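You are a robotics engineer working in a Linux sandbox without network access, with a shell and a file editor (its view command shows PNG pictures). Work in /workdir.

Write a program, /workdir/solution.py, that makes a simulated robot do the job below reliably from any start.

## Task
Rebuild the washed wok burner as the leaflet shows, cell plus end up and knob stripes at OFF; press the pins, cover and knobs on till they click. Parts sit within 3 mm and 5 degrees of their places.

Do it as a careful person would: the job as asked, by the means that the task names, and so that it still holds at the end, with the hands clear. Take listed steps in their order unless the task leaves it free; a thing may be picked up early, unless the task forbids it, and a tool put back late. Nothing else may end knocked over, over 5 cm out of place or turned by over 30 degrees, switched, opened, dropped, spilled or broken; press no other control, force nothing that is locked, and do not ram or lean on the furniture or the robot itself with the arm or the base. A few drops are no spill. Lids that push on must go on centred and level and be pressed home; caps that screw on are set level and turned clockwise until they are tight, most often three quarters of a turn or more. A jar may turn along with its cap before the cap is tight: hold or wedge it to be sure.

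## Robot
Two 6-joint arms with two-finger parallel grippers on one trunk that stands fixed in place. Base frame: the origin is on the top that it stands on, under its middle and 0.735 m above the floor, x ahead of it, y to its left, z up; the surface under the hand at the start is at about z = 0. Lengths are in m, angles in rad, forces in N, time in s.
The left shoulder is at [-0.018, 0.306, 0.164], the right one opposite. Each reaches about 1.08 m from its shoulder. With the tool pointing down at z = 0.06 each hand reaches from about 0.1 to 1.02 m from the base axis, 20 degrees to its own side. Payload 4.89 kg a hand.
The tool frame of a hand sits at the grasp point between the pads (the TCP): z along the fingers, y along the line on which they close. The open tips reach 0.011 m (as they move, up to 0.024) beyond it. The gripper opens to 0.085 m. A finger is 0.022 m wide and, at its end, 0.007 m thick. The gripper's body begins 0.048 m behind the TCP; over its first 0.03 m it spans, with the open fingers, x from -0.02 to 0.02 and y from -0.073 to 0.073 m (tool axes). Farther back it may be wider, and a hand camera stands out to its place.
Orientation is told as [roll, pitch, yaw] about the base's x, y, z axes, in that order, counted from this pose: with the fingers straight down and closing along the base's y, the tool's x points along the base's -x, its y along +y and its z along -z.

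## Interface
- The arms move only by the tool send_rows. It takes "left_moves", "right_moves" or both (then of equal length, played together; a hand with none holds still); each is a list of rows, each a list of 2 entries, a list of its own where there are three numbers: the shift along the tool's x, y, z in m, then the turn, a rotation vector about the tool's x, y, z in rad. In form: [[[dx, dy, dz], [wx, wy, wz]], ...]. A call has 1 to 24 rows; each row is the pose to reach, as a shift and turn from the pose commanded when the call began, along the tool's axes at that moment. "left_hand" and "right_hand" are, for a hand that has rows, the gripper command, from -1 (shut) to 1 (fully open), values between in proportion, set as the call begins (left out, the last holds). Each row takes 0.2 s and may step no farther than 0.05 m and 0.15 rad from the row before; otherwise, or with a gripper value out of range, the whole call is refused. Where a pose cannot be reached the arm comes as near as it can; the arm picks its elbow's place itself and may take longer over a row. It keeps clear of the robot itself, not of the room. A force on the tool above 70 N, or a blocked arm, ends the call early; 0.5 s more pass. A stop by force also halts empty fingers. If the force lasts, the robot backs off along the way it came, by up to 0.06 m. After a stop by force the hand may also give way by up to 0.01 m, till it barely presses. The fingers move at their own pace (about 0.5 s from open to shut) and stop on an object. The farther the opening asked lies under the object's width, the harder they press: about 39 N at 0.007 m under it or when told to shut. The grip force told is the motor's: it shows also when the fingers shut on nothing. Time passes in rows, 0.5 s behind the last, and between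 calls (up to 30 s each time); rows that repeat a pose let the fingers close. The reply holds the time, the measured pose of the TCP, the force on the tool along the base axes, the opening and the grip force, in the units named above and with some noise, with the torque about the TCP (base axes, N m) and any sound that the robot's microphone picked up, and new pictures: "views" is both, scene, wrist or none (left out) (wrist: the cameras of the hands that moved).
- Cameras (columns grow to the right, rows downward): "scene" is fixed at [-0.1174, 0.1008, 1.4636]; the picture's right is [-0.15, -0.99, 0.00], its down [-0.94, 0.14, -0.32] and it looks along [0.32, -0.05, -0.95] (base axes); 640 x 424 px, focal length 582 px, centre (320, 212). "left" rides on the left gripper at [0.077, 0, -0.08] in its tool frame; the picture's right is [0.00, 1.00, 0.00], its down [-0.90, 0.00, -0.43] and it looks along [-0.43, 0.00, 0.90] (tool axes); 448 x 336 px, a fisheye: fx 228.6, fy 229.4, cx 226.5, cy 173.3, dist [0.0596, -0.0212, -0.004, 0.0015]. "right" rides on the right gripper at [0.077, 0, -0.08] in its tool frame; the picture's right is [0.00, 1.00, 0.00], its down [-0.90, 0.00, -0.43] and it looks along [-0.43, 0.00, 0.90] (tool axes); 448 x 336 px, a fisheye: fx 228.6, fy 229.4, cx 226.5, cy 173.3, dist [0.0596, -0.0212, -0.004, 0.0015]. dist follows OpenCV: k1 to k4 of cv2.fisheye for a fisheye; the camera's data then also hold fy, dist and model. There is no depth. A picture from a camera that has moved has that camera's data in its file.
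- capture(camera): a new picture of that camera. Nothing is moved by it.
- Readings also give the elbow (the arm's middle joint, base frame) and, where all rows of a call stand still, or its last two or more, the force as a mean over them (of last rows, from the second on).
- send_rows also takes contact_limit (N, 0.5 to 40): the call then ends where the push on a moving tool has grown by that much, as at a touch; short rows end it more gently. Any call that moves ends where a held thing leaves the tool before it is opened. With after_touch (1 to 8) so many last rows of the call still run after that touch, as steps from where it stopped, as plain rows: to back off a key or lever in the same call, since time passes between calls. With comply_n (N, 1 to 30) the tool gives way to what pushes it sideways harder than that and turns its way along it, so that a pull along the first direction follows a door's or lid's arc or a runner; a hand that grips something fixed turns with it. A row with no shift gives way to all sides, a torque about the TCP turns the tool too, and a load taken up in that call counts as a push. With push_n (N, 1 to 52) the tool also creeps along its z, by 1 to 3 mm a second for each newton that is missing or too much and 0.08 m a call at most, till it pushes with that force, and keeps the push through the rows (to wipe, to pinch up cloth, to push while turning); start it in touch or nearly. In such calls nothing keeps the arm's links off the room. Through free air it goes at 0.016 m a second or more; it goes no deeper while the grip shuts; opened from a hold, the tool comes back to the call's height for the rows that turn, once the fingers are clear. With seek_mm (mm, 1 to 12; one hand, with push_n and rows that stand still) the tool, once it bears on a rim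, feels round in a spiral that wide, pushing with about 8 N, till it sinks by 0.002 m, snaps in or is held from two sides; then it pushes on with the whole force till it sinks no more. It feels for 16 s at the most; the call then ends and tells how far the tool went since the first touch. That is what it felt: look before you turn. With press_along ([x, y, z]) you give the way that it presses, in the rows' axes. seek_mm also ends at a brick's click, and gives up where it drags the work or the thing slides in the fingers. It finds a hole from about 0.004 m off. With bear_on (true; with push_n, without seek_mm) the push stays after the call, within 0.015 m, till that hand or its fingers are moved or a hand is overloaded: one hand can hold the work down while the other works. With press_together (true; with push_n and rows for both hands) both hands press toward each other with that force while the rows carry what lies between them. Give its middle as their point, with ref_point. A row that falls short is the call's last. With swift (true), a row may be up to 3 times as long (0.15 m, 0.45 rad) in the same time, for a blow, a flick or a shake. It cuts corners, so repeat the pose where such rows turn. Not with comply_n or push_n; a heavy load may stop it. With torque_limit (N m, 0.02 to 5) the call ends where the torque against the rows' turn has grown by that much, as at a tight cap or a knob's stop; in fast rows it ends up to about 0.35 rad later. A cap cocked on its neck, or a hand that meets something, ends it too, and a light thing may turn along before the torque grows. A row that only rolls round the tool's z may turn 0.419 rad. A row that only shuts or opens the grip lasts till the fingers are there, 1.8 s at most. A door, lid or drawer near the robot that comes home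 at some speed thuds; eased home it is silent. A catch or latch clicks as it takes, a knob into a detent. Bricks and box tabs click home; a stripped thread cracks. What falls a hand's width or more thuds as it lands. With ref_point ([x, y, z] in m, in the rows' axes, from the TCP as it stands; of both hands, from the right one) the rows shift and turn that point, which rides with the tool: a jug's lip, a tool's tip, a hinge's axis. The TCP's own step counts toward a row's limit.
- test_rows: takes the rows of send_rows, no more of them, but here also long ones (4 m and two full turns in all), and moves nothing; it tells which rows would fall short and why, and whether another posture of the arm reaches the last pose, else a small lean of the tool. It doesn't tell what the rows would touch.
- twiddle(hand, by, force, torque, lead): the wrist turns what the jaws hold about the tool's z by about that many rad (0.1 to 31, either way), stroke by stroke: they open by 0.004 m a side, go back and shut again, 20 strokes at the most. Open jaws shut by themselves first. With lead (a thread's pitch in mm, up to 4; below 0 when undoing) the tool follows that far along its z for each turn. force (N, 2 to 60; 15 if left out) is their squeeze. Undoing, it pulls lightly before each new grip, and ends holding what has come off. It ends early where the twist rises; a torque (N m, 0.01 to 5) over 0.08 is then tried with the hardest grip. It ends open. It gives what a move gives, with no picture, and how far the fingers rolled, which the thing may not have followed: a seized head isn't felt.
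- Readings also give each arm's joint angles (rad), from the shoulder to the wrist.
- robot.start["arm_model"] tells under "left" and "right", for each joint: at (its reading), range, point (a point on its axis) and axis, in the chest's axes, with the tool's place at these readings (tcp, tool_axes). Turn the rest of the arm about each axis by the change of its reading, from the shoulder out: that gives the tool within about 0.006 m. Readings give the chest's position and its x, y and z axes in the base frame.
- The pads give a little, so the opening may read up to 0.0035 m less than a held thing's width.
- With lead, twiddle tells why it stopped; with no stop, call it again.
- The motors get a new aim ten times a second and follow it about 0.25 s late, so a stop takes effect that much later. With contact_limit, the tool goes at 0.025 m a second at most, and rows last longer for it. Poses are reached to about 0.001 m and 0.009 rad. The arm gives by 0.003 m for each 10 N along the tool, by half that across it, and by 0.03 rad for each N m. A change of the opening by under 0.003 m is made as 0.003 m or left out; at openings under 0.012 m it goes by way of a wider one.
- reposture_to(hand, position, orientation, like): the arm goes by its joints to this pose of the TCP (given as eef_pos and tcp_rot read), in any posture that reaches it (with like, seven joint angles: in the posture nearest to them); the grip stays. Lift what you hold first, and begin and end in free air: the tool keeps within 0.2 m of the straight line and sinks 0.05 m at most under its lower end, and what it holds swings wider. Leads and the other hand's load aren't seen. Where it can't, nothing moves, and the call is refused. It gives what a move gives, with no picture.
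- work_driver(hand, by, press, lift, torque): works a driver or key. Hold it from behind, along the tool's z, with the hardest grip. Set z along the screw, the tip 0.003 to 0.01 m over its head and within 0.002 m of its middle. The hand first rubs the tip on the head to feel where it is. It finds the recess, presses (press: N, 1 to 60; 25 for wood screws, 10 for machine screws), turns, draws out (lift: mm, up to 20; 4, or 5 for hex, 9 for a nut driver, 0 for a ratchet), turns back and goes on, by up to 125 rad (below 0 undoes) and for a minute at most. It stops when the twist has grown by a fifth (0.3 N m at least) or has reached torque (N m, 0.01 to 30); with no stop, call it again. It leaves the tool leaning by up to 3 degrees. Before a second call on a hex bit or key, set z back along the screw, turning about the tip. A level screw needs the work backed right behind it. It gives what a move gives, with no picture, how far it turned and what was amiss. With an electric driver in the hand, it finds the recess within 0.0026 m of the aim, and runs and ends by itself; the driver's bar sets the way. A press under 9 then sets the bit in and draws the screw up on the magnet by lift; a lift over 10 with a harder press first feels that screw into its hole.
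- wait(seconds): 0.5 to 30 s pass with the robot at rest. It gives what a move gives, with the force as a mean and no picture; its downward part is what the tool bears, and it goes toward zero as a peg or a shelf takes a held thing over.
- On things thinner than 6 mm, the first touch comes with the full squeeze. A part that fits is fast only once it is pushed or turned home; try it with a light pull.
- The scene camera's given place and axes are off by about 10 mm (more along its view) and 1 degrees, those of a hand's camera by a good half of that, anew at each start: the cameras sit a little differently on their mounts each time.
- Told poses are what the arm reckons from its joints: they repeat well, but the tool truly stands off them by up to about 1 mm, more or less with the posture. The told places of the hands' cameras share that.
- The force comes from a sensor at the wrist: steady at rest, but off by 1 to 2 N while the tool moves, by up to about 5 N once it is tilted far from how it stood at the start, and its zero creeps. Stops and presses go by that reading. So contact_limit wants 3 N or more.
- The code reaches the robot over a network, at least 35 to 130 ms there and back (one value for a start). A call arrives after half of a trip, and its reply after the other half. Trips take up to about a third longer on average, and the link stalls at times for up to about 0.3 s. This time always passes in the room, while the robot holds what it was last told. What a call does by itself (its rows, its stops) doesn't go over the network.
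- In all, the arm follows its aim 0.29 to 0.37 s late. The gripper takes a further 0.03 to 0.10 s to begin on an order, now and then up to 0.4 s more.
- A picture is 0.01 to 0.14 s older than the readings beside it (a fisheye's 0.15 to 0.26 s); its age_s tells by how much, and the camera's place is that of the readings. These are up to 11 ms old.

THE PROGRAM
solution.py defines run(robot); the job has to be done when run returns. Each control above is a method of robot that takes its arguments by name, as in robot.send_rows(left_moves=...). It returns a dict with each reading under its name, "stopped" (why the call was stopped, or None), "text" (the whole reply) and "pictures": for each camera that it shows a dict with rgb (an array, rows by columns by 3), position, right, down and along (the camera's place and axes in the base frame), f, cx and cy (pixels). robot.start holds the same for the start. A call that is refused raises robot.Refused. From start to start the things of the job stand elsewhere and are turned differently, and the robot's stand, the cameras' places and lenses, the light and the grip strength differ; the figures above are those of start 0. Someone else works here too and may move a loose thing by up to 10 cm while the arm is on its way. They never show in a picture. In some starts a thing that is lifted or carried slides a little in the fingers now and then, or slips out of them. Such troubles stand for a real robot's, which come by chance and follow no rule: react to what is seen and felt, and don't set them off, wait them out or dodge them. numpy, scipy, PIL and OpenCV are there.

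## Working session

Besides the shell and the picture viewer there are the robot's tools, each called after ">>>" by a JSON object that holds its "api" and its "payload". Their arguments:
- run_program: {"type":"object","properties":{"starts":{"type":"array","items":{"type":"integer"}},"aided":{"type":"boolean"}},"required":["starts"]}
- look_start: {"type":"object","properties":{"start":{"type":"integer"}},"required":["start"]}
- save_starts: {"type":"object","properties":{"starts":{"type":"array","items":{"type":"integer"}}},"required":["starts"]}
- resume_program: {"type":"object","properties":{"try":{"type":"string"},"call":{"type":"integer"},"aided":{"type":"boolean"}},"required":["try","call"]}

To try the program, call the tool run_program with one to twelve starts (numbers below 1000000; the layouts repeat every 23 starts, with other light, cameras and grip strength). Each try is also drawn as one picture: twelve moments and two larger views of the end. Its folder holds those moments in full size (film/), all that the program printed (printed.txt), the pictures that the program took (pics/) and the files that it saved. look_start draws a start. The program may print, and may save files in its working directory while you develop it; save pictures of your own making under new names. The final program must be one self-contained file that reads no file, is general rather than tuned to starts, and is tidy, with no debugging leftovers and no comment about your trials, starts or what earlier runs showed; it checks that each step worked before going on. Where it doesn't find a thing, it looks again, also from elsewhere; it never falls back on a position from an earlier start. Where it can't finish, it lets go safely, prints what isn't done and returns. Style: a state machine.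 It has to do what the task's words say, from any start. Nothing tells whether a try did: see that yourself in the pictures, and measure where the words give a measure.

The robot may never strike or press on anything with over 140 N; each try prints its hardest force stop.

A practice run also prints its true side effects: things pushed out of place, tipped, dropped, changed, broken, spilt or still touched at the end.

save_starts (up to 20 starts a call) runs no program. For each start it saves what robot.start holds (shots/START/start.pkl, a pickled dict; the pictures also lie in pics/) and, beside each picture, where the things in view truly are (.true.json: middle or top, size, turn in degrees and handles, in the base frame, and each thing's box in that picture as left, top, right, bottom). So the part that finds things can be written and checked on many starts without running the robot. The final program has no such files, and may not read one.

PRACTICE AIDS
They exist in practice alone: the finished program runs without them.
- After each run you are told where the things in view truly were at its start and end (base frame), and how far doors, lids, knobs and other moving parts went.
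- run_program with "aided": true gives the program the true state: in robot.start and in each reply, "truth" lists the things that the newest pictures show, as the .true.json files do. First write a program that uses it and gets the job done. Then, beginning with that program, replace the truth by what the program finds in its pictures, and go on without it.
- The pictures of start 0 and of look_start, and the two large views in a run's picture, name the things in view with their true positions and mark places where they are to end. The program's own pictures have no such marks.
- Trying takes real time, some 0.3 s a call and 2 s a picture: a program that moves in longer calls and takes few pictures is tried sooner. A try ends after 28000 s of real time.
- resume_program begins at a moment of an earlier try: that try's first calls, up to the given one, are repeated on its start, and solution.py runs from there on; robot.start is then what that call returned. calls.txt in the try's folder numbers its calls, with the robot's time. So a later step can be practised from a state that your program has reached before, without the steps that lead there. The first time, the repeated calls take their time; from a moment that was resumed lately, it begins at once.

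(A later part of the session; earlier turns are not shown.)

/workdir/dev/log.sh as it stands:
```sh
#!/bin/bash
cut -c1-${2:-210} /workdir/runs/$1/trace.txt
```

```bash
cd /workdir && ls runs/ | tail -15; bash dev/log.sh 012_start6 170 | grep -v "snap [0-9]" | sed -n '75,230p'
```

```text
011_start96
011_start98
011_start99
012_start0
012_start1
012_start10
012_start11
012_start12
012_start13
012_start3
012_start4
012_start6
012_start7
012_start8
012_start9
    knob 0.09 [ 193. -211.   16.] 0.51 
    knob 0.06 [ 198. -140.   13.] 0.09 
    knob -0.1 [ 130. -418.   21.] 0.25 
    white spark pin 0.42 [151. -77.  21.] 0.0 
    white spark pin 0.37 [-19.  63.  21.] 0.0 
    white spark pin 0.35 [ 280. -224.   15.] 1.71 
    white spark pin 0.33 [287. -72.  22.] 0.0 
    white spark pin 0.29 [287. -72.  22.] 0.0 
    white spark pin 0.27 [ 273. -178.   41.] 0.52 
    white spark pin 0.19 [ 285. -145.   24.] 1.51 
    aid pin [ 0.518 -0.155  0.022] 0 None
    coarse done
    look right [ 0.37 -0.15  0.13] 6.52 268.5
    look right [ 0.18 -0.15  0.12] 6.0 233.7
    look right [ 0.39 -0.34  0.11] 4.29 205.6
    look right [ 0.17 -0.27  0.1 ] 3.07 180.6
    look right [ 0.44 -0.19  0.14] 1.75 159.6
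    look right [ 0.52 -0.08  0.15] 2.78 148.2
    look right [ 0.11 -0.07  0.15] 0.96 136.4
    mat 0.9106 0.5835 [ 0.368  -0.2415] -0.0344
    mat 0.2723 0.1363 [ 0.3072 -0.1105] 1.5348
    mat 0.1889 0.0981 [ 0.2232 -0.238 ] 3.1097
    mat 0.1684 0.0916 [ 0.2857 -0.319 ] -1.6027
    flame ring 0.94 [225. 493.   8.] 0.0 TAKEN
    drip pan 0.79 [428. 350.  10.] 0.0 TAKEN
    centre burner 0.79 [ 270. -219.   19.] 0.0 TAKEN
    cell 0.68 [ 281. -294.   38.] 0.0 TAKEN
    copper flame sensor 0.6 [518.  55.  22.] 0.0 TAKEN
    copper flame sensor 0.28 [ -90. -154.   -5.] 1.18 
    copper flame sensor 0.26 [ -81. -124.   -0.] 1.22 
    centre burner 0.26 [244. 520.  10.] 0.0 
    centre burner 0.25 [195. 481.  10.] 0.0 
    centre burner 0.23 [194. 497.  10.] 0.0 
    copper flame sensor 0.23 [ 283. -136.   34.] 0.0 
    copper flame sensor 0.23 [ 269. -199.   30.] 0.0 
    centre burner 0.22 [252. 507.  17.] 0.41 
    flame ring 0.17 [ 265. -187.   16.] 0.0 
    flame ring 0.16 [169. 559.   8.] 0.0 
    flame ring 0.13 [ 290. -205.   16.] 0.0 
    cell cover 0.86 [ 513. -395.   11.] 0.01 TAKEN
    bezel 0.82 [ 196. -135.   20.] 0.0 TAKEN
    bezel 0.8 [ 193. -207.   20.] 0.0 TAKEN
    support arm 0.76 [ 371. -145.   40.] 0.0 TAKEN
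    burner head 0.73 [173. 288.  22.] 0.0 TAKEN
    burner head 0.73 [174. 289.  22.] 0.0 
    support arm 0.72 [ 370. -193.   40.] 0.0 TAKEN
    knob 0.71 [ 191. -275.   19.] 0.03 TAKEN
    support arm 0.66 [ 364. -337.   40.] 0.0 TAKEN
    knob 0.65 [ 272. -454.   12.] 0.0 TAKEN
    support arm 0.64 [ 368. -241.   40.] 0.0 TAKEN
    support arm 0.63 [ 366. -289.   40.] 0.0 TAKEN
    cell cover 0.46 [ 192. -208.   17.] 0.14 
    support arm 0.42 [ -14. -513.   16.] 0.94 
    support arm 0.4 [ 27. 516.  40.] 0.0 
    burner head 0.37 [228. 493.  22.] 0.0 
    support arm 0.36 [399. 750.  16.] 0.79 
    bezel 0.35 [ 514. -396.   10.] 0.17 
    cell cover 0.35 [ 194. -134.   25.] 0.0 
    burner head 0.35 [226. 490.  22.] 0.0 
    bezel 0.33 [227. 487.   5.] 0.0 
    support arm 0.29 [ -77. -164.    4.] 1.35 
    bezel 0.28 [ 187. -281.   12.] 0.0 
    bezel 0.28 [ 272. -227.   12.] 0.0 
    support arm 0.26 [ 199. -613.   16.] 0.94 
    support arm 0.24 [ -83. -219.   10.] 0.91 
    support arm 0.22 [ 196. -615.   18.] 1.11 
    bezel 0.2 [ 285. -302.   13.] 0.0 
    burner head 0.17 [ 205. -125.   37.] 0.0 
    cell cover 0.13 [ 190. -279.   18.] 0.0 
    cell cover 0.13 [ 271. -460.   10.] 0.0 
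    knob 0.05 [ 194. -204.   18.] 0.26 
    knob -0.06 [ 115. -405.    5.] 0.37 
    knob -0.11 [  66. -484.   12.] 0.0 
    knob -0.11 [730. 637.  12.] 0.0 
    white spark pin 0.37 [566. 220.  22.] 1.32 
    white spark pin 0.37 [-19.  63.  21.] 0.0 
    white spark pin 0.35 [565. 276.  25.] 1.37 
    white spark pin 0.34 [52.  2. 22.] 0.0 
    white spark pin 0.25 [ 287. -200.   30.] 0.0 
    white spark pin 0.24 [-81. 716.   1.] 1.9 
    white spark pin 0.23 [ 283. -136.   34.] 0.0 
    aid pin [ 0.518 -0.155  0.022] 0 None
case [ 0.3321  0.063  -0.    ] -0.0698238366805986 walls -0.6420000000000001 0.7700000000000002 0.7480000000000001 cpu 134.264683174
   drip pan (array([428.5, 350.2,  10. ]), 0.0)
   white spark pin (array([ 518., -155.,   22.]), 0.0)
   copper flame sensor (array([518.4,  55.3,  21.5]), 0.0)
   burner head (array([173.4, 288.1,  22. ]), 0.0)
   flame ring (array([224.8, 492.8,   8. ]), 0.0)
   centre burner (array([ 270. , -219. ,   18.5]), 0.0)
   support arm (array([ 371.4, -145. ,   39.8]), 0.0)
   support arm (array([ 370. , -192.9,   39.8]), 0.0)
   support arm (array([ 364.5, -337.4,   39.8]), 0.0)
   support arm (array([ 368. , -241.3,   39.8]), 0.0)
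   support arm (array([ 366.2, -289.4,   39.8]), 0.0)
   cell (array([ 280.5, -293.5,   38.5]), 0.0)
   cell cover (array([ 513.3, -395.5,   11.1]), 0.01)
   bezel (array([ 195.8, -135.3,   19.5]), 0.0)
   bezel (array([ 193.1, -207.3,   19.5]), 0.0)
   knob (array([ 191.4, -274.7,   19.3]), 0.03)
   knob (array([ 272.1, -454.5,   12. ]), 0.0)
    -- choose 168.5
Next: drip pan
    -- reach 168.5
    plan drip pan right 1.45
    hold [ 0.0718  0.0192 -0.0297] [-0.     0.    -1.309] 0.0266
    hover [ 0.  -0.2  0. ] 0.7498
    -- take 202.9
    down None [ 0.0658  0.0408 -0.0636] [0.3 0.4 0.7]
    grip 0.0 [0.6 0.2 0.6] 19.8
Trouble with the drip pan: the fingers did not close on it
    -- recover 210.9
    -- choose 210.9
    -- search 210.9
    look right [0.4  0.35 0.13] 7.58 81.0
    look right [0.49 0.42 0.11] 3.49 49.7
    look right [0.4  0.24 0.11] 1.93 31.2
    drip pan 0.77 [381. 401.  10.] 0.0 TAKEN
    -- reach 219.9
    plan drip pan right 1.59
    hold [ 0.0371 -0.0643 -0.0297] [-0.    -0.    -2.618] 0.0266
    hover [-0.3  0.1 -0. ] 0.7931
    -- take 224.0
    down None [-0.6436 -0.3979 -0.2599] [-0.4  0.6  0.7]
    grip 0.0041 [-1.   0.4  0.7] 21.8
    lift 0.0041 [-0.1  0.4 -0.6] [-0.18, 0.05, -0.02] None | 
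    -- bring 230.6
    held 0.7712 0.7699 [ 0.1 -2.   0. ] [-0.01  0.01 -0.  ]
    aim held [ 0.07 -1.97 -0.01] [-0.006  0.007 -0.   ] case [0.96 0.93 0.56] [ 0.0012 -0.0015  0.0005] 0.82
    held 0.8062 0.807 [-0.3  0.1 -1. ] [-0.01  0.   -0.  ]
    aim held [-0.38  0.1  -0.84] [-0.008  0.002 -0.   ] case [-0.34  0.82 -0.25] [0.0007 0.0009 0.001 ] 0.83
    -- insert 235.7
    in [0.03 0.25 0.47] [0.2 0.3 0.9] 0.0041 TOUCH | 
    -- release 241.2
    open 0.0129 [0.2 0.6 0.3] None | 
    -- check 244.2
    check [-0.3   1.27 -0.05] [0.005 0.002 0.002] 0.867
    -- choose 245.9
Next: white spark pin
    -- reach 245.9
    plan white spark pin right 1.8
    hold [-0.     -0.     -0.0458] [-0.     -0.     -1.8326] 0.034
    hover [-0.4  0.7 -0. ] 0.4543
    -- take 249.5
    down None [0.5828 0.2095 0.1005] [0.  0.6 0.7]
    grip 0.0116 [0.1 0.6 0.3] 24.7
    lift 0.0116 [0.3 0.6 0. ] [-0.13, 0.06, -0.03] None | 
    -- bring 256.0
    held 0.2909 0.4856 [-2.4  1.9  1.6] [0.32 0.08 0.  ]
    aim held [-2.37  1.93  1.58] [0.318 0.082 0.   ] case [-0.22  0.38 -0.33] [-0.0005  0.0001 -0.0003] 0.82
    held 0.3669 0.401 [ -1.6   1.4 -12. ] [-0.06 -0.02  0.  ]
    aim held [ 0.15 -0.15 -0.01] [0.001 0.001 0.   ] case [-0.36  0.18 -0.08] [-0.0007  0.0015 -0.0008] 0.82
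    -- insert 261.8
    in [-0.43  0.43 11.44] [-0.3 -0.1  2.1] 0.0116 TOUCH | 
    push [-4.43  2.53  6.94] [-1.3 -0.5  4.7] 0.0116 stopped in row 3 (right hand): it sank and bears again, or is held from two sides; the commanded pose is now the meas
Trouble with the white spark pin: it did not go in
    -- recover 271.8
```

```bash
cd /workdir && cat dev/lib.py dev/t_held.py
```

```text
import pickle, glob, time, sys, os, json
for _f in sorted(glob.glob('/workdir/src/[a-y]_*.py')): exec(compile(open(_f).read(), _f, 'exec'))
def rot_of(rpy):
    T=np.eye(4); T[:3,:3]=Rotation.from_euler('xyz', rpy).as_matrix(); return T@DOWN
def all_balls(q, w):
    return np.vstack([body_balls(h, q[h], np.vstack([PALM_BALLS, finger_balls(w[h])])) for h in HANDS]+[TRUNK_BALLS])
def load_views(run, mounts=None):
    mounts = mounts or {h: np.eye(4) for h in HANDS}; out=[]
    if os.path.exists(f'/workdir/runs/{run}/shots.pkl'):
        for s in pickle.load(open(f'/workdir/runs/{run}/shots.pkl','rb')):
            if s['pic']['rgb'].ndim<3: s['pic']['rgb']=cv2.imdecode(s['pic']['rgb'],1)
            v=View(s['pic'], s['hand'], mounts, all_balls(s['q'], s['w'])); v.raw=s['pic']['rgb']; v.info=s; out.append(v)
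    else:
        for f in sorted(glob.glob(f'/workdir/runs/{run}/shot_*.pkl')):
            s=pickle.load(open(f,'rb')); T=shift(*s['pose'][0]); T[:3,:3]=s['pose'][1]
            q=joints_for(s['hand'],T); tb=np.vstack([PALM_BALLS, finger_balls(0.085)])
            B=placed(T,tb)
            v=View(s['pic'], s['hand'], mounts, B); v.raw=s['pic']['rgb']; v.info=s; out.append(v)
    return out, mounts
def draw(view, things, sc=2, mask=False, crop=None, hiders=None, gam=0.75):
    im=cv2.resize(np.ascontiguousarray(view.raw[:,:,::-1]),None,fx=sc,fy=sc,interpolation=cv2.INTER_CUBIC)
    im=(255*(im/255.)**gam).astype(np.uint8)
    if mask:
        m=cv2.resize((view.robot_depth()<5).astype(np.uint8),im.shape[1::-1],interpolation=cv2.INTER_NEAREST)
        cv2.drawContours(im,cv2.findContours(m,cv2.RETR_LIST,cv2.CHAIN_APPROX_NONE)[0],-1,(0,0,255),1)
    for model,pose in things:
        _,px,_,_,c=view.outline(model,pose,hiders)
        for (u,v),k in zip((px+.5)*sc-.5,c): cv2.circle(im,(int(round(u*4)),int(round(v*4))),3 if sc<4 else 5,(0,255,0) if k else (255,0,255),-1,cv2.LINE_AA,2)
    if crop is not None:
        c=(view.project(np.array(crop[0]))+.5)*sc; im=cv2.getRectSubPix(im,(crop[1],crop[1]),(float(c[0]),float(c[1])))
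    return cv2.rotate(im,cv2.ROTATE_180)
def sheet(ims, cols, out='/workdir/pics/a.png'):
    ims=list(ims)
    while len(ims)%cols: ims.append(np.zeros_like(ims[0]))
    cv2.imwrite(out,np.vstack([np.hstack(ims[i:i+cols]) for i in range(0,len(ims),cols)]))
def fit_shape(build, prm, free, pose, views, slack, hiders=None, rounds=(3,2,2,1.5,1.5)):
    prm=dict(prm)
    for reach in rounds:
        m=build(prm); pose=fit(m,pose,views,slack,hiders,(reach,))
        D=[]
        for k in free:
            p2=dict(prm); p2[k]+=1e-4; e=build(p2).edges
            D.append((e[:,0]-m.edges[:,0])/1e-4 if e.shape==m.edges.shape else (m.edges[:,0]-build({**prm,k:prm[k]-1e-4}).edges[:,0])/1e-4)
        from scipy.spatial import cKDTree
        tree=cKDTree(m.edges[:,0]); A=[];b=[];w=[]
        for v in views:
            P,px,n,sl,c=v.outline(m,pose,hiders)
            if len(P)<6: continue
            idx=tree.query(carry(inverse(pose),P))[1]; miss,st=v.nearest_edges(px,n,reach); pull=np.einsum('nij,nj->ni',sl,n)
            A.append(np.column_stack([(pull*(d[idx]@pose[:3,:3].T)).sum(1) for d in D]+[pull[:,0]*MM,pull[:,1]*MM])); b.append(miss); w.append(ramp(st,.005,.05))
        A=np.vstack(A);b=np.hstack(b);w=np.hstack(w);x=np.zeros(A.shape[1])
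        for wd in (.6,.4,.3):
            t=w/(1+((b-A@x)/(wd*reach))**2); H=A.T*t@A+np.eye(len(x))*.3; x=np.linalg.solve(H,A.T@(t*b))
        for k,d in zip(free,x): prm[k]+=d
    sd=np.sqrt(np.diag(np.linalg.inv(H)))*.4
    print({k:f'{prm[k]:.2f}±{s:.2f}' for k,s in zip(free,sd)}, (pose[:3,3]/MM).round(1), 'tilt',round(tilt(pose),3),'match',round(match(build(prm),pose,views,hiders),2))
    return prm,pose
exec(open('/workdir/dev/ev.py').read())
def f(run):
    global trace
    mounts={h:np.eye(4) for h in HANDS}; V,_=load_views(run,mounts); mounts.update(V[-1].info['mounts']); out={}; L=[]
    trace=lambda *a: L.append(a)
    def add(k,name,x): out.setdefault(k,[]).append((name,x))
    for i,v in enumerate(V):
        s=v.info
        if s['state'] not in('reach','take','bring','check'): continue
        S=scene_at(s); S.mounts=mounts
        k=s['held'] if s['held'] is not None else (next((j for j,p in enumerate(S.parts) if p.seat is None),17)-(s['state']=='check'))
        p=S.parts[k]; m=p.kind.model; name=KEY[p.kind.name]; H=Solids(S.things(p))
        if s['held'] is None and s['state']!='check':
            pose=fit(m,p.pose,[v],[0.004,0.004,1e-6,1e-6,1e-6,1e-6 if p.kind.round else 0.05],H,(4,3,2,1.5)); last=pose; tool0=s['pose']; G=[]
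            add('hover' if s['state']=='reach' else 'bottom',name,(match(m,pose,[v],H),norm((pose-p.pose)[:3,3])/MM))
        elif s['held'] is not None:
            if not G: rel=inverse(tool0)@last
            G.append(v.carried(inverse(s['pose']))); old=rel; n=len(G); rel,G=held_pose(m,rel,G,-s['pose'][2,:3])
            add('held',name,(L[-1][1],L[-1][2]-L[-1][1],len(G)<n,*(((rel-old)[:3,3])/MM)))
            if s['state']=='bring': S.fit_case([v],moved(s['pose']@rel,m.solids)); add('case',name,(L[-1][3],norm(L[-1][1])))
        else:
            c=S.fit_case([v],[]); S.measure_seated(p,[v],(S.case if c is None else c)@p.seat); add('check',name,(L[-1][2][0],max(L[-1][2][1:])-L[-1][2][0],L[-1][5],c is None))
    return out
import multiprocessing as mp
with mp.Pool(2) as P: R=P.map(f,[r for r in RUNS if 'start10' not in r])
pickle.dump(R,open('/tmp/held.pkl','wb'))
for k,cols in (('hover','match shift'),('bottom','match shift'),('held','match gain slid dx dy dz'),('case','match shift'),('check','match gain astray nocase')):
    print(k,cols)
    for name in KEY.values():
        a=np.array([x for r in R for n,x in r.get(k,[]) if n==name],float)
        if len(a): print(f'  {name:7s}{len(a):3d} '+' | '.join(' '.join(f'{x:.2f}' for x in [*np.sort(c)[:2],np.median(c),*np.sort(c)[-2:]]) for c in a.T))
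```

```bash
cd /workdir && bash dev/log.sh 012_start6 330 | grep -v "snap [0-9]" | sed -n '230,470p' | grep -v "^    held\|-- \|hold \[" | cut -c1-260 | head -170
```

```text
    recover 0.0116 None | 
    aim held [ 3.78 -2.56  4.21] [-0.387 -0.104  0.   ] case [-0.4   0.35 -0.04] [-0.0007  0.001  -0.0002] 0.85
    aim held [ 0.27 -0.31 -0.09] [-0.     0.001  0.   ] case [-0.03  0.38  0.02] [-0.0014  0.0002  0.001 ] 0.84
    in [ 0.97 -0.33 12.13] [ 0.5 -1.2  0.2] 0.0116 TOUCH | 
    push [ 0.77 -0.53  1.33] [-0.2  0.2  1.2] 0.0116 stopped in row 3 (right hand): it sank and bears again, or is held from two sides; the commanded pose is now the measured one | the right tool went since the first touch: [0.0006, -0.0008, -0.0086] heard: sn
    open 0.0207 [0.  0.6 0.1] None | 
    check [ 0.54 -0.03  1.54] [ 0.001 -0.001  0.   ] 0.4788
Next: copper flame sensor
    plan copper flame sensor right 1.78
    hover [-0.8  1.2 -0. ] 0.5957
    down None [-0.0486 -0.002   0.5   ] [0.  0.9 0.2]
    grip 0.0119 [-0.4  0.5  1. ] 24.8
    lift 0.0119 [-0.2  0.4  0.3] [-0.11, 0.01, -0.02] None | 
    aim held [-0.36  0.02  0.2 ] [-0.004 -0.     0.   ] case [-0.4   0.41 -0.58] [-0.0019  0.0013  0.0005] 0.85
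    aim held [-0.22  0.05  0.01] [ 0.001 -0.     0.   ] case [-0.48  0.75 -0.25] [-0.0014  0.001  -0.0006] 0.83
    in [-0.49  0.13  9.96] [-1.2  0.1  0.3] 0.0119 TOUCH | 
    push [-0.29  0.13 -3.24] [-0.7  0.4  2. ] 0.0119 stopped in row 3 (right hand): it sank and bears again, or is held from two sides; the commanded pose is now the measured one | the right tool went since the first touch: [-0.0005, 0.0, -0.0108] heard: snap 
    open 0.0207 [-0.2  0.2  0.7] None | 
    check [0.26 0.39 0.16] [-0. -0.  0.] 0.5021
Next: burner head
    plan burner head left 3.32
    hover [-0.6 -0.5 -0. ] 0.6213
    down None [0.0276 0.3276 0.2203] [-0.7 -0.8  0.7]
    grip 0.0343 [-0.8 -0.7  0.2] 24.8
    lift 0.0343 [-0.4 -0.7 -2.2] [0.05, -0.04, -0.03] None | 
    aim held [-0.25  0.6   0.25] [-0.008 -0.001 -0.   ] case [ 0.48 -0.02 -0.36] [ 0.0001 -0.0001  0.0005] 0.85
    aim held [ 0.36 -0.23  0.24] [-0.007 -0.007  0.   ] case [ 0.86  0.05 -0.45] [-0.0004 -0.0006  0.0008] 0.8
    in [-0.16  0.09  1.08] [-0.3 -0.5 -1.4] 0.0343 TOUCH | 
    open 0.0432 [-0.2 -0.8  0.6] None | 
    check [ 0.93 -0.19  1.14] [-0.003  0.     0.002] 0.7188
Next: flame ring
    plan flame ring left 6.78
    hover [ 0.1 -0.3 -0. ] 0.8874
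    down None [ 0.1429 -0.2321 -0.1223] [-1.2 -0.2 -0.2]
    grip 0.0167 [-0.9 -1.2  0.1] 24.5
    lift 0.0167 [-1.3 -0.5 -2.9] [0.11, -0.17, -0.05] None | 
    aim held [-0.63 -3.43 -1.3 ] [-0.026 -0.     0.011] case [ 0.69  0.15 -0.81] [ 0.0003 -0.0008  0.0004] 0.78
    aim held [ 0.28 -0.03 -0.17] [ 0.007 -0.003 -0.003] case [ 0.94 -0.11 -0.79] [ 0.0003 -0.001  -0.    ] 0.76
    in [-0.39  0.2  -1.68] [-0.1 -1.  -1.2] 0.0167 TOUCH | 
    open 0.0255 [-0.1 -0.9  0.4] None | 
    check [ 0.4   1.03 -0.57] [ 0.002 -0.007  0.002] 0.8109
Next: centre burner
    plan centre burner left 0.97
    hover [0.8 0.2 0. ] 0.7838
    down None [-0.1937  0.7191 -0.143 ] [ 0.1 -0.5  0.4]
    grip 0.0394 [-0.1 -0.4  0.4] 25.0
    lift 0.0394 [-0.3  0.1 -0.8] [-0.01, -0.04, 0.01] None | 
    aim held [-0.63 -0.18  0.29] [-0.002  0.001 -0.   ] case [ 0.65  0.4  -0.52] [ 0.0008 -0.0007  0.0008] 0.78
    aim held [-0.12  0.3  -0.13] [ 0.001 -0.    -0.   ] case [ 0.52  0.4  -0.37] [ 0.0004 -0.0016  0.0006] 0.76
    in [ 0.45 -0.09  0.93] [ 0.1 -0.4  0.6] 0.0394 TOUCH | 
    open 0.049 [-0.1  0.   0.3] None | 
    check [ 0.69 -0.38  0.26] [ 0.     0.001 -0.   ] 0.7077
Next: support arm
    plan support arm left 1.5
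    hover [ 0.8  0.3 -0. ] 0.7804
    down None [-0.007  -0.1435  0.3897] [-0.4 -0.4  0.3]
    grip 0.0061 [-0.8 -0.5  1. ] 24.8
    lift 0.0061 [-0.4 -0.7 -1. ] [0.09, -0.06, 0.01] None | 
    aim held [-7.15  0.54 -2.41] [ 0.004  0.161 -0.002] case [ 0.53  1.   -0.65] [0.0001 0.0005 0.0016] 0.8
    aim held [12.19 -0.87  3.34] [ 0.004 -0.293  0.002] case [ 0.41  0.89 -0.46] [-0.0002  0.0007  0.0024] 0.81
    in [ 0.18 -0.68 15.27] [-0.1 -0.5  0.7] 0.0061 TOUCH | 
    push [ 2.28 -0.38  2.17] [-0.7 -0.4  0.7] 0.0061 stopped in row 3 (left hand): it sank and bears again, or is held from two sides; the commanded pose is now the measured one | the left tool went since the first touch: [0.0024, 0.0001, -0.0131] stopped in r
    open 0.0139 [-0.4 -0.5  0. ] None | 
    check [1.28 0.16 0.47] [0.    0.001 0.006] 0.596
Next: support arm
    plan support arm left 1.18
    hover [ 0.7  0.3 -0. ] 0.7753
    down None [ 0.0597 -0.1734 -0.2098] [-0.3 -0.4  0.3]
    grip 0.0061 [-0.3  0.1  0.8] 24.6
    lift 0.0061 [ 0.1 -0.3 -1.4] [0.06, 0.0, 0.03] None | 
    aim held [ 0.31 -0.41 -0.03] [-0.005  0.001 -0.002] case [ 0.33  0.82 -0.62] [0.0003 0.0009 0.0004] 0.76
    aim held [ 0.39  0.14 -0.06] [-0.004  0.    -0.   ] case [ 0.22  1.22 -0.6 ] [-0.0001  0.001   0.0007] 0.72
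    in [0.44 0.34 0.84] [-0.1 -0.6  0.5] 0.0061 TOUCH | 
    open 0.0139 [ 0.1 -0.4  0.3] None | 
    check [ 0.59 -0.17  0.01] [-0.004 -0.     0.014] 0.6837
Next: support arm
    plan support arm right 2.27
    hover [ 0.6 -0.  -0. ] 0.7028
    down None [ 0.7821 -0.2872 -0.3135] [0.5 0.6 0.1]
    grip 0.0061 [-0.5  0.2  0.9] 24.2
    lift 0.0061 [-0.1  0.7 -1.5] [-0.12, 0.03, 0.01] None | 
    aim held [-0.53 -0.54 -0.  ] [-0.    -0.    -0.002] case [-0.03  0.24 -0.41] [ 0.0003  0.0002 -0.0009] 0.79
    aim held [ 0.38  0.22 -0.07] [-0.003  0.     0.004] case [-0.17  0.15 -0.14] [-0.0001 -0.0004 -0.0012] 0.82
    in [0.1  0.66 0.81] [-0.5  0.8  0.7] 0.0061 TOUCH | 
    open 0.0139 [-0.6  0.2  0.4] None | 
    check [ 0.04 -0.74 -1.96] [-0.006  0.    -0.006] 0.5419
Next: support arm
    plan support arm left 2.65
    hover [ 1.3  0.3 -0. ] 0.7898
    down None [-0.0813  0.5046 -0.9092] [ 0.1 -0.1  0.5]
    grip 0.0061 [-0.6  1.   0.4] 24.8
    lift 0.0061 [ 0.  -0.2 -1.6] [0.02, -0.01, 0.01] None | 
    aim held [ 0.22 -0.36  0.01] [ 0.004 -0.001 -0.003] case [ 0.65  0.44 -0.9 ] [-0.     -0.0012  0.0005] 0.75
    aim held [-0.08 -0.02 -0.03] [ 0.006  0.    -0.001] case [ 0.34  0.5  -0.4 ] [-0.0003 -0.0008  0.0007] 0.77
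    in [-0.16  0.13  0.35] [ 0.2 -0.3  0.5] 0.0061 TOUCH | 
    open 0.0139 [ 0.1 -0.4  0.1] None | 
    check [-0.19 -0.76 -0.7 ] [-0.004 -0.001  0.007] 0.5724
Next: support arm
    plan support arm left 2.09
    hover [1.3 0.4 0. ] 0.7968
    down None [ 0.2826 -0.3658  0.7871] [-0.2 -0.5  0.1]
    grip 0.0061 [-0.2 -0.4  0.4] 25.0
    lift 0.0061 [-0.1  0.  -1.4] [0.01, -0.03, 0.02] None | 
    aim held [0.64 0.73 0.  ] [ 0.006 -0.    -0.002] case [ 0.74  0.48 -0.59] [ 0.0009 -0.001   0.0012] 0.87
    aim held [ 0.63 -0.6   0.01] [ 0.003  0.    -0.003] case [ 0.75  0.73 -0.74] [ 0.0015 -0.0014  0.0007] 0.85
    in [ 0.58 -0.06  1.05] [ 0.  -0.4  0. ] 0.0061 TOUCH | 
    open 0.0139 [0.1 0.  0.2] None | 
    check [-0.1   0.79 -0.08] [-0.001  0.    -0.001] 0.6836
Next: cell
    plan cell left 0.28
    hover [ 1.3  0.5 -0. ] 0.6454
    down None [ 0.1601  0.1411 -0.0964] [ 0.2 -0.2  0.1]
    grip 0.0326 [ 0.1 -1.   0.1] 25.3
    lift 0.0326 [ 0.2 -0.4 -1.2] [0.06, 0.03, 0.01] None | 
    aim held [-0.3   0.03 -0.29] [-0.002 -0.001  0.   ] case [0.9 0.4 0.1] [ 0.     -0.0004  0.0014] 0.86
    aim held [ 0.41 -0.02  0.28] [-0.002  0.001  0.   ] case [0.83 0.25 0.1 ] [ 0.0003 -0.0007  0.0019] 0.81
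    in [ 0.43 -0.15  0.17] [ 0.  -0.7  0.8] 0.0326 TOUCH | 
    open 0.0408 [ 0.1 -0.5  0.2] None | 
    check [ 0.46 -0.44 -0.54] [-0.  0. -0.] 0.624
Next: cell cover
    plan cell cover right 2.65
    hover [-0.7  0.2 -0. ] 0.7914
    down None [-0.1455  0.2153 -0.101 ] [0.7 1.1 0. ]
    grip 0.0428 [0.5 0.6 0.5] 25.0
    lift 0.0428 [ 0.1  1.2 -0.1] [-0.21, 0.02, -0.01] None | 
    aim held [-0.12 -0.47 -0.08] [ 0.002  0.003 -0.   ] case [0.16 0.13 0.01] [ 0.0005  0.0003 -0.0023] 0.8
    aim held [ 0.27 -0.2  -0.05] [0.002 0.002 0.   ] case [ 0.52 -0.63  0.4 ] [-0.0002 -0.0009 -0.0037] 0.75
```

```bash
cd /workdir && for r in runs/012_*; do echo "== $r"; awk '/^Next:/{p=($0 ~ /cover|knob|pin|sensor/); n=$2 $3} p && /^    (in|push|top) /{ s=$0; gsub(/stopped in row [0-9]+ \((left|right) hand\): /,"",s); gsub(/the commanded pose is now the measured one/,"",s); gsub(/it sank and bears again, or is held from two sides/,"SANK",s); gsub(/the (left|right) tool went since the first touch/,"went",s); printf "%s %s%s\n", n, substr(s,5,75), (s ~ /snap/ ? " *SNAP*" : "")}' $r/trace.txt; done | cut -c1-110 | awk '/^==/||/cover|knob/' | head -90
```

```text
== runs/012_start0
== runs/012_start1
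cellcover in [-0.05  0.41 11.33] [ 0.8 -0.5 -0.3] 0.0428 None | left hand out of reac
cellcover push [-0.15  0.31  5.63] [ 0.4 -0.4 -0.4] 0.0428 None | left hand out of re
cellcover in [ 0.84 -0.04 18.41] [ 0.4 -0.6 -0.1] 0.0428 None | left hand out of reac
cellcover push [ 0.84 -0.04 18.41] [ 0.6 -0.8 -0.3] 0.0428 None | left hand out of re
cellcover in [ 0.09 -0.53 19.97] [ 0.6 -0.7 -0.1] 0.0428 None | left hand out of reac
cellcover push [ 0.09 -0.53 19.97] [ 0.6 -0.9 -0.2] 0.0428 None | left hand out of re
== runs/012_start10
== runs/012_start11
cellcover in [ 0.33 -0.14  1.8 ] [-0.1  0.5  1.1] 0.0428 TOUCH | 
cellcover push [ 0.43 -0.64 -6.3 ] [-6.   0.5 19.3] 0.0428 None | heard: snap *SNAP*
knob in [ 0.61 -0.36  0.95] [-0.2 -0.2  1.2] 0.0379 TOUCH | 
knob push [ 1.01 -0.86 -6.15] [-3.1  0.6 21. ] 0.0379 None | heard: snap *SNAP*
knob in [ 0.45 -0.29  0.78] [ 0.  -0.7  1.1] 0.0376 TOUCH | 
knob push [ 0.05  0.11 -4.62] [-4.   4.5 22.9] 0.0376 None | heard: snap *SNAP*
== runs/012_start12
== runs/012_start13
cellcover in [0.27 0.16 2.23] [-0.5  0.7  1.4] 0.0424 TOUCH | 
cellcover push [0.27 0.56 0.93] [-7.7  7.1 23.8] 0.0424 None | heard: snap *SNAP*
knob in [ 0.35  0.   13.24] [-0.7  0.4  0.8] 0.0372 TOUCH | 
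knob push [-0.85  0.3  -1.26] [0.3 0.1 1. ] 0.0372 SANK;  | went: [-0.0008, 0.00 *SNAP*
knob in [ 0.65 -0.21  0.78] [-0.7  0.6  3.3] 0.0376 TOUCH | 
knob push [ 0.35 -0.41 -1.32] [-4.8  4.9 22.9] 0.0376 None | heard: snap *SNAP*
== runs/012_start3
== runs/012_start4
== runs/012_start6
cellcover in [-0.23 -0.01  1.63] [-0.5  1.6  1.6] 0.0428 TOUCH | 
cellcover push [ 0.87  0.89 -4.77] [-3.5 -1.1 20.8] 0.0428 None | heard: snap *SNAP*
knob in [-0.28 -0.36 12.38] [ 1.7  0.6 -1.1] 0.0381 TOUCH | 
knob push [ 1.22 -0.36 -5.22] [0.8 1.3 1. ] 0.0381 SANK;  | went: [0.0009, 0.000 *SNAP*
knob in [-0.02 -0.65  0.36] [0.5 0.7 1. ] 0.0371 TOUCH | 
knob push [-0.22 -1.25 -1.14] [-4.5 -4.4 24. ] 0.0371 None | heard: snap *SNAP*
== runs/012_start7
cellcover in [-0.03  0.28  1.55] [-0.5  0.3  0.8] 0.0428 TOUCH | 
cellcover push [-0.13  0.18  0.15] [-6.3  4.1 23.2] 0.0428 None | heard: snap *SNAP*
knob in [-0.04 -0.64  0.7 ] [-0.2  0.2  1.1] 0.0376 TOUCH | 
knob push [-0.24 -0.84 -0.9 ] [-4.5  4.9 24.3] 0.0376 None | heard: snap *SNAP*
knob in [-0.    0.23  6.89] [ 0.  -0.7  2.6] 0.038 TOUCH | 
knob push [  3.1   -0.27 -13.11] [-0.9 -1.9  3.6] 0.038 SANK;  | went: [0.0029,  *SNAP*
== runs/012_start8
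cellcover in [-0.07  0.67  2.12] [ 0.5 -0.4  1.3] 0.0423 TOUCH | 
cellcover push [ 0.23  0.47 -1.18] [-6.4  0.8 22.3] 0.042 None | heard: snap *SNAP*
knob in [ 0.12 -0.33  0.94] [ 0.3 -0.9  0.3] 0.0377 TOUCH | 
knob push [ 0.42 -0.33 -1.56] [-4.6  3.2 23.1] 0.0377 None | heard: snap *SNAP*
knob in [ 0.62 -0.12 13.7 ] [-0.5 -1.   1. ] 0.038 TOUCH | 
knob push [-0.48 -0.52 -3.2 ] [ 0.1 -0.9  1.5] 0.038 SANK;  | went: [-0.0008, -0 *SNAP*
== runs/012_start9
cellcover in [-0.35 -0.08  1.52] [0.3 0.3 0.5] 0.0429 TOUCH | 
cellcover push [ 0.35  0.82 -4.28] [-1.9 -2.7 23.5] 0.0422 None | heard: snap *SNAP*
knob in [-0.15 -0.22 13.21] [-1.   0.  -0.9] 0.0378 TOUCH | 
knob push [-1.25 -0.12 -1.19] [-0.6  1.3 -1.8] 0.0371 SANK;  | went: [-0.001, -0 *SNAP*
knob in [0.3  0.09 1.72] [ 0.9 -1.2  1.7] 0.0381 TOUCH | 
knob push [ 0.6  -0.61 -2.48] [ 0.3  1.3 20.9] 0.0381 None | heard: snap *SNAP*
```

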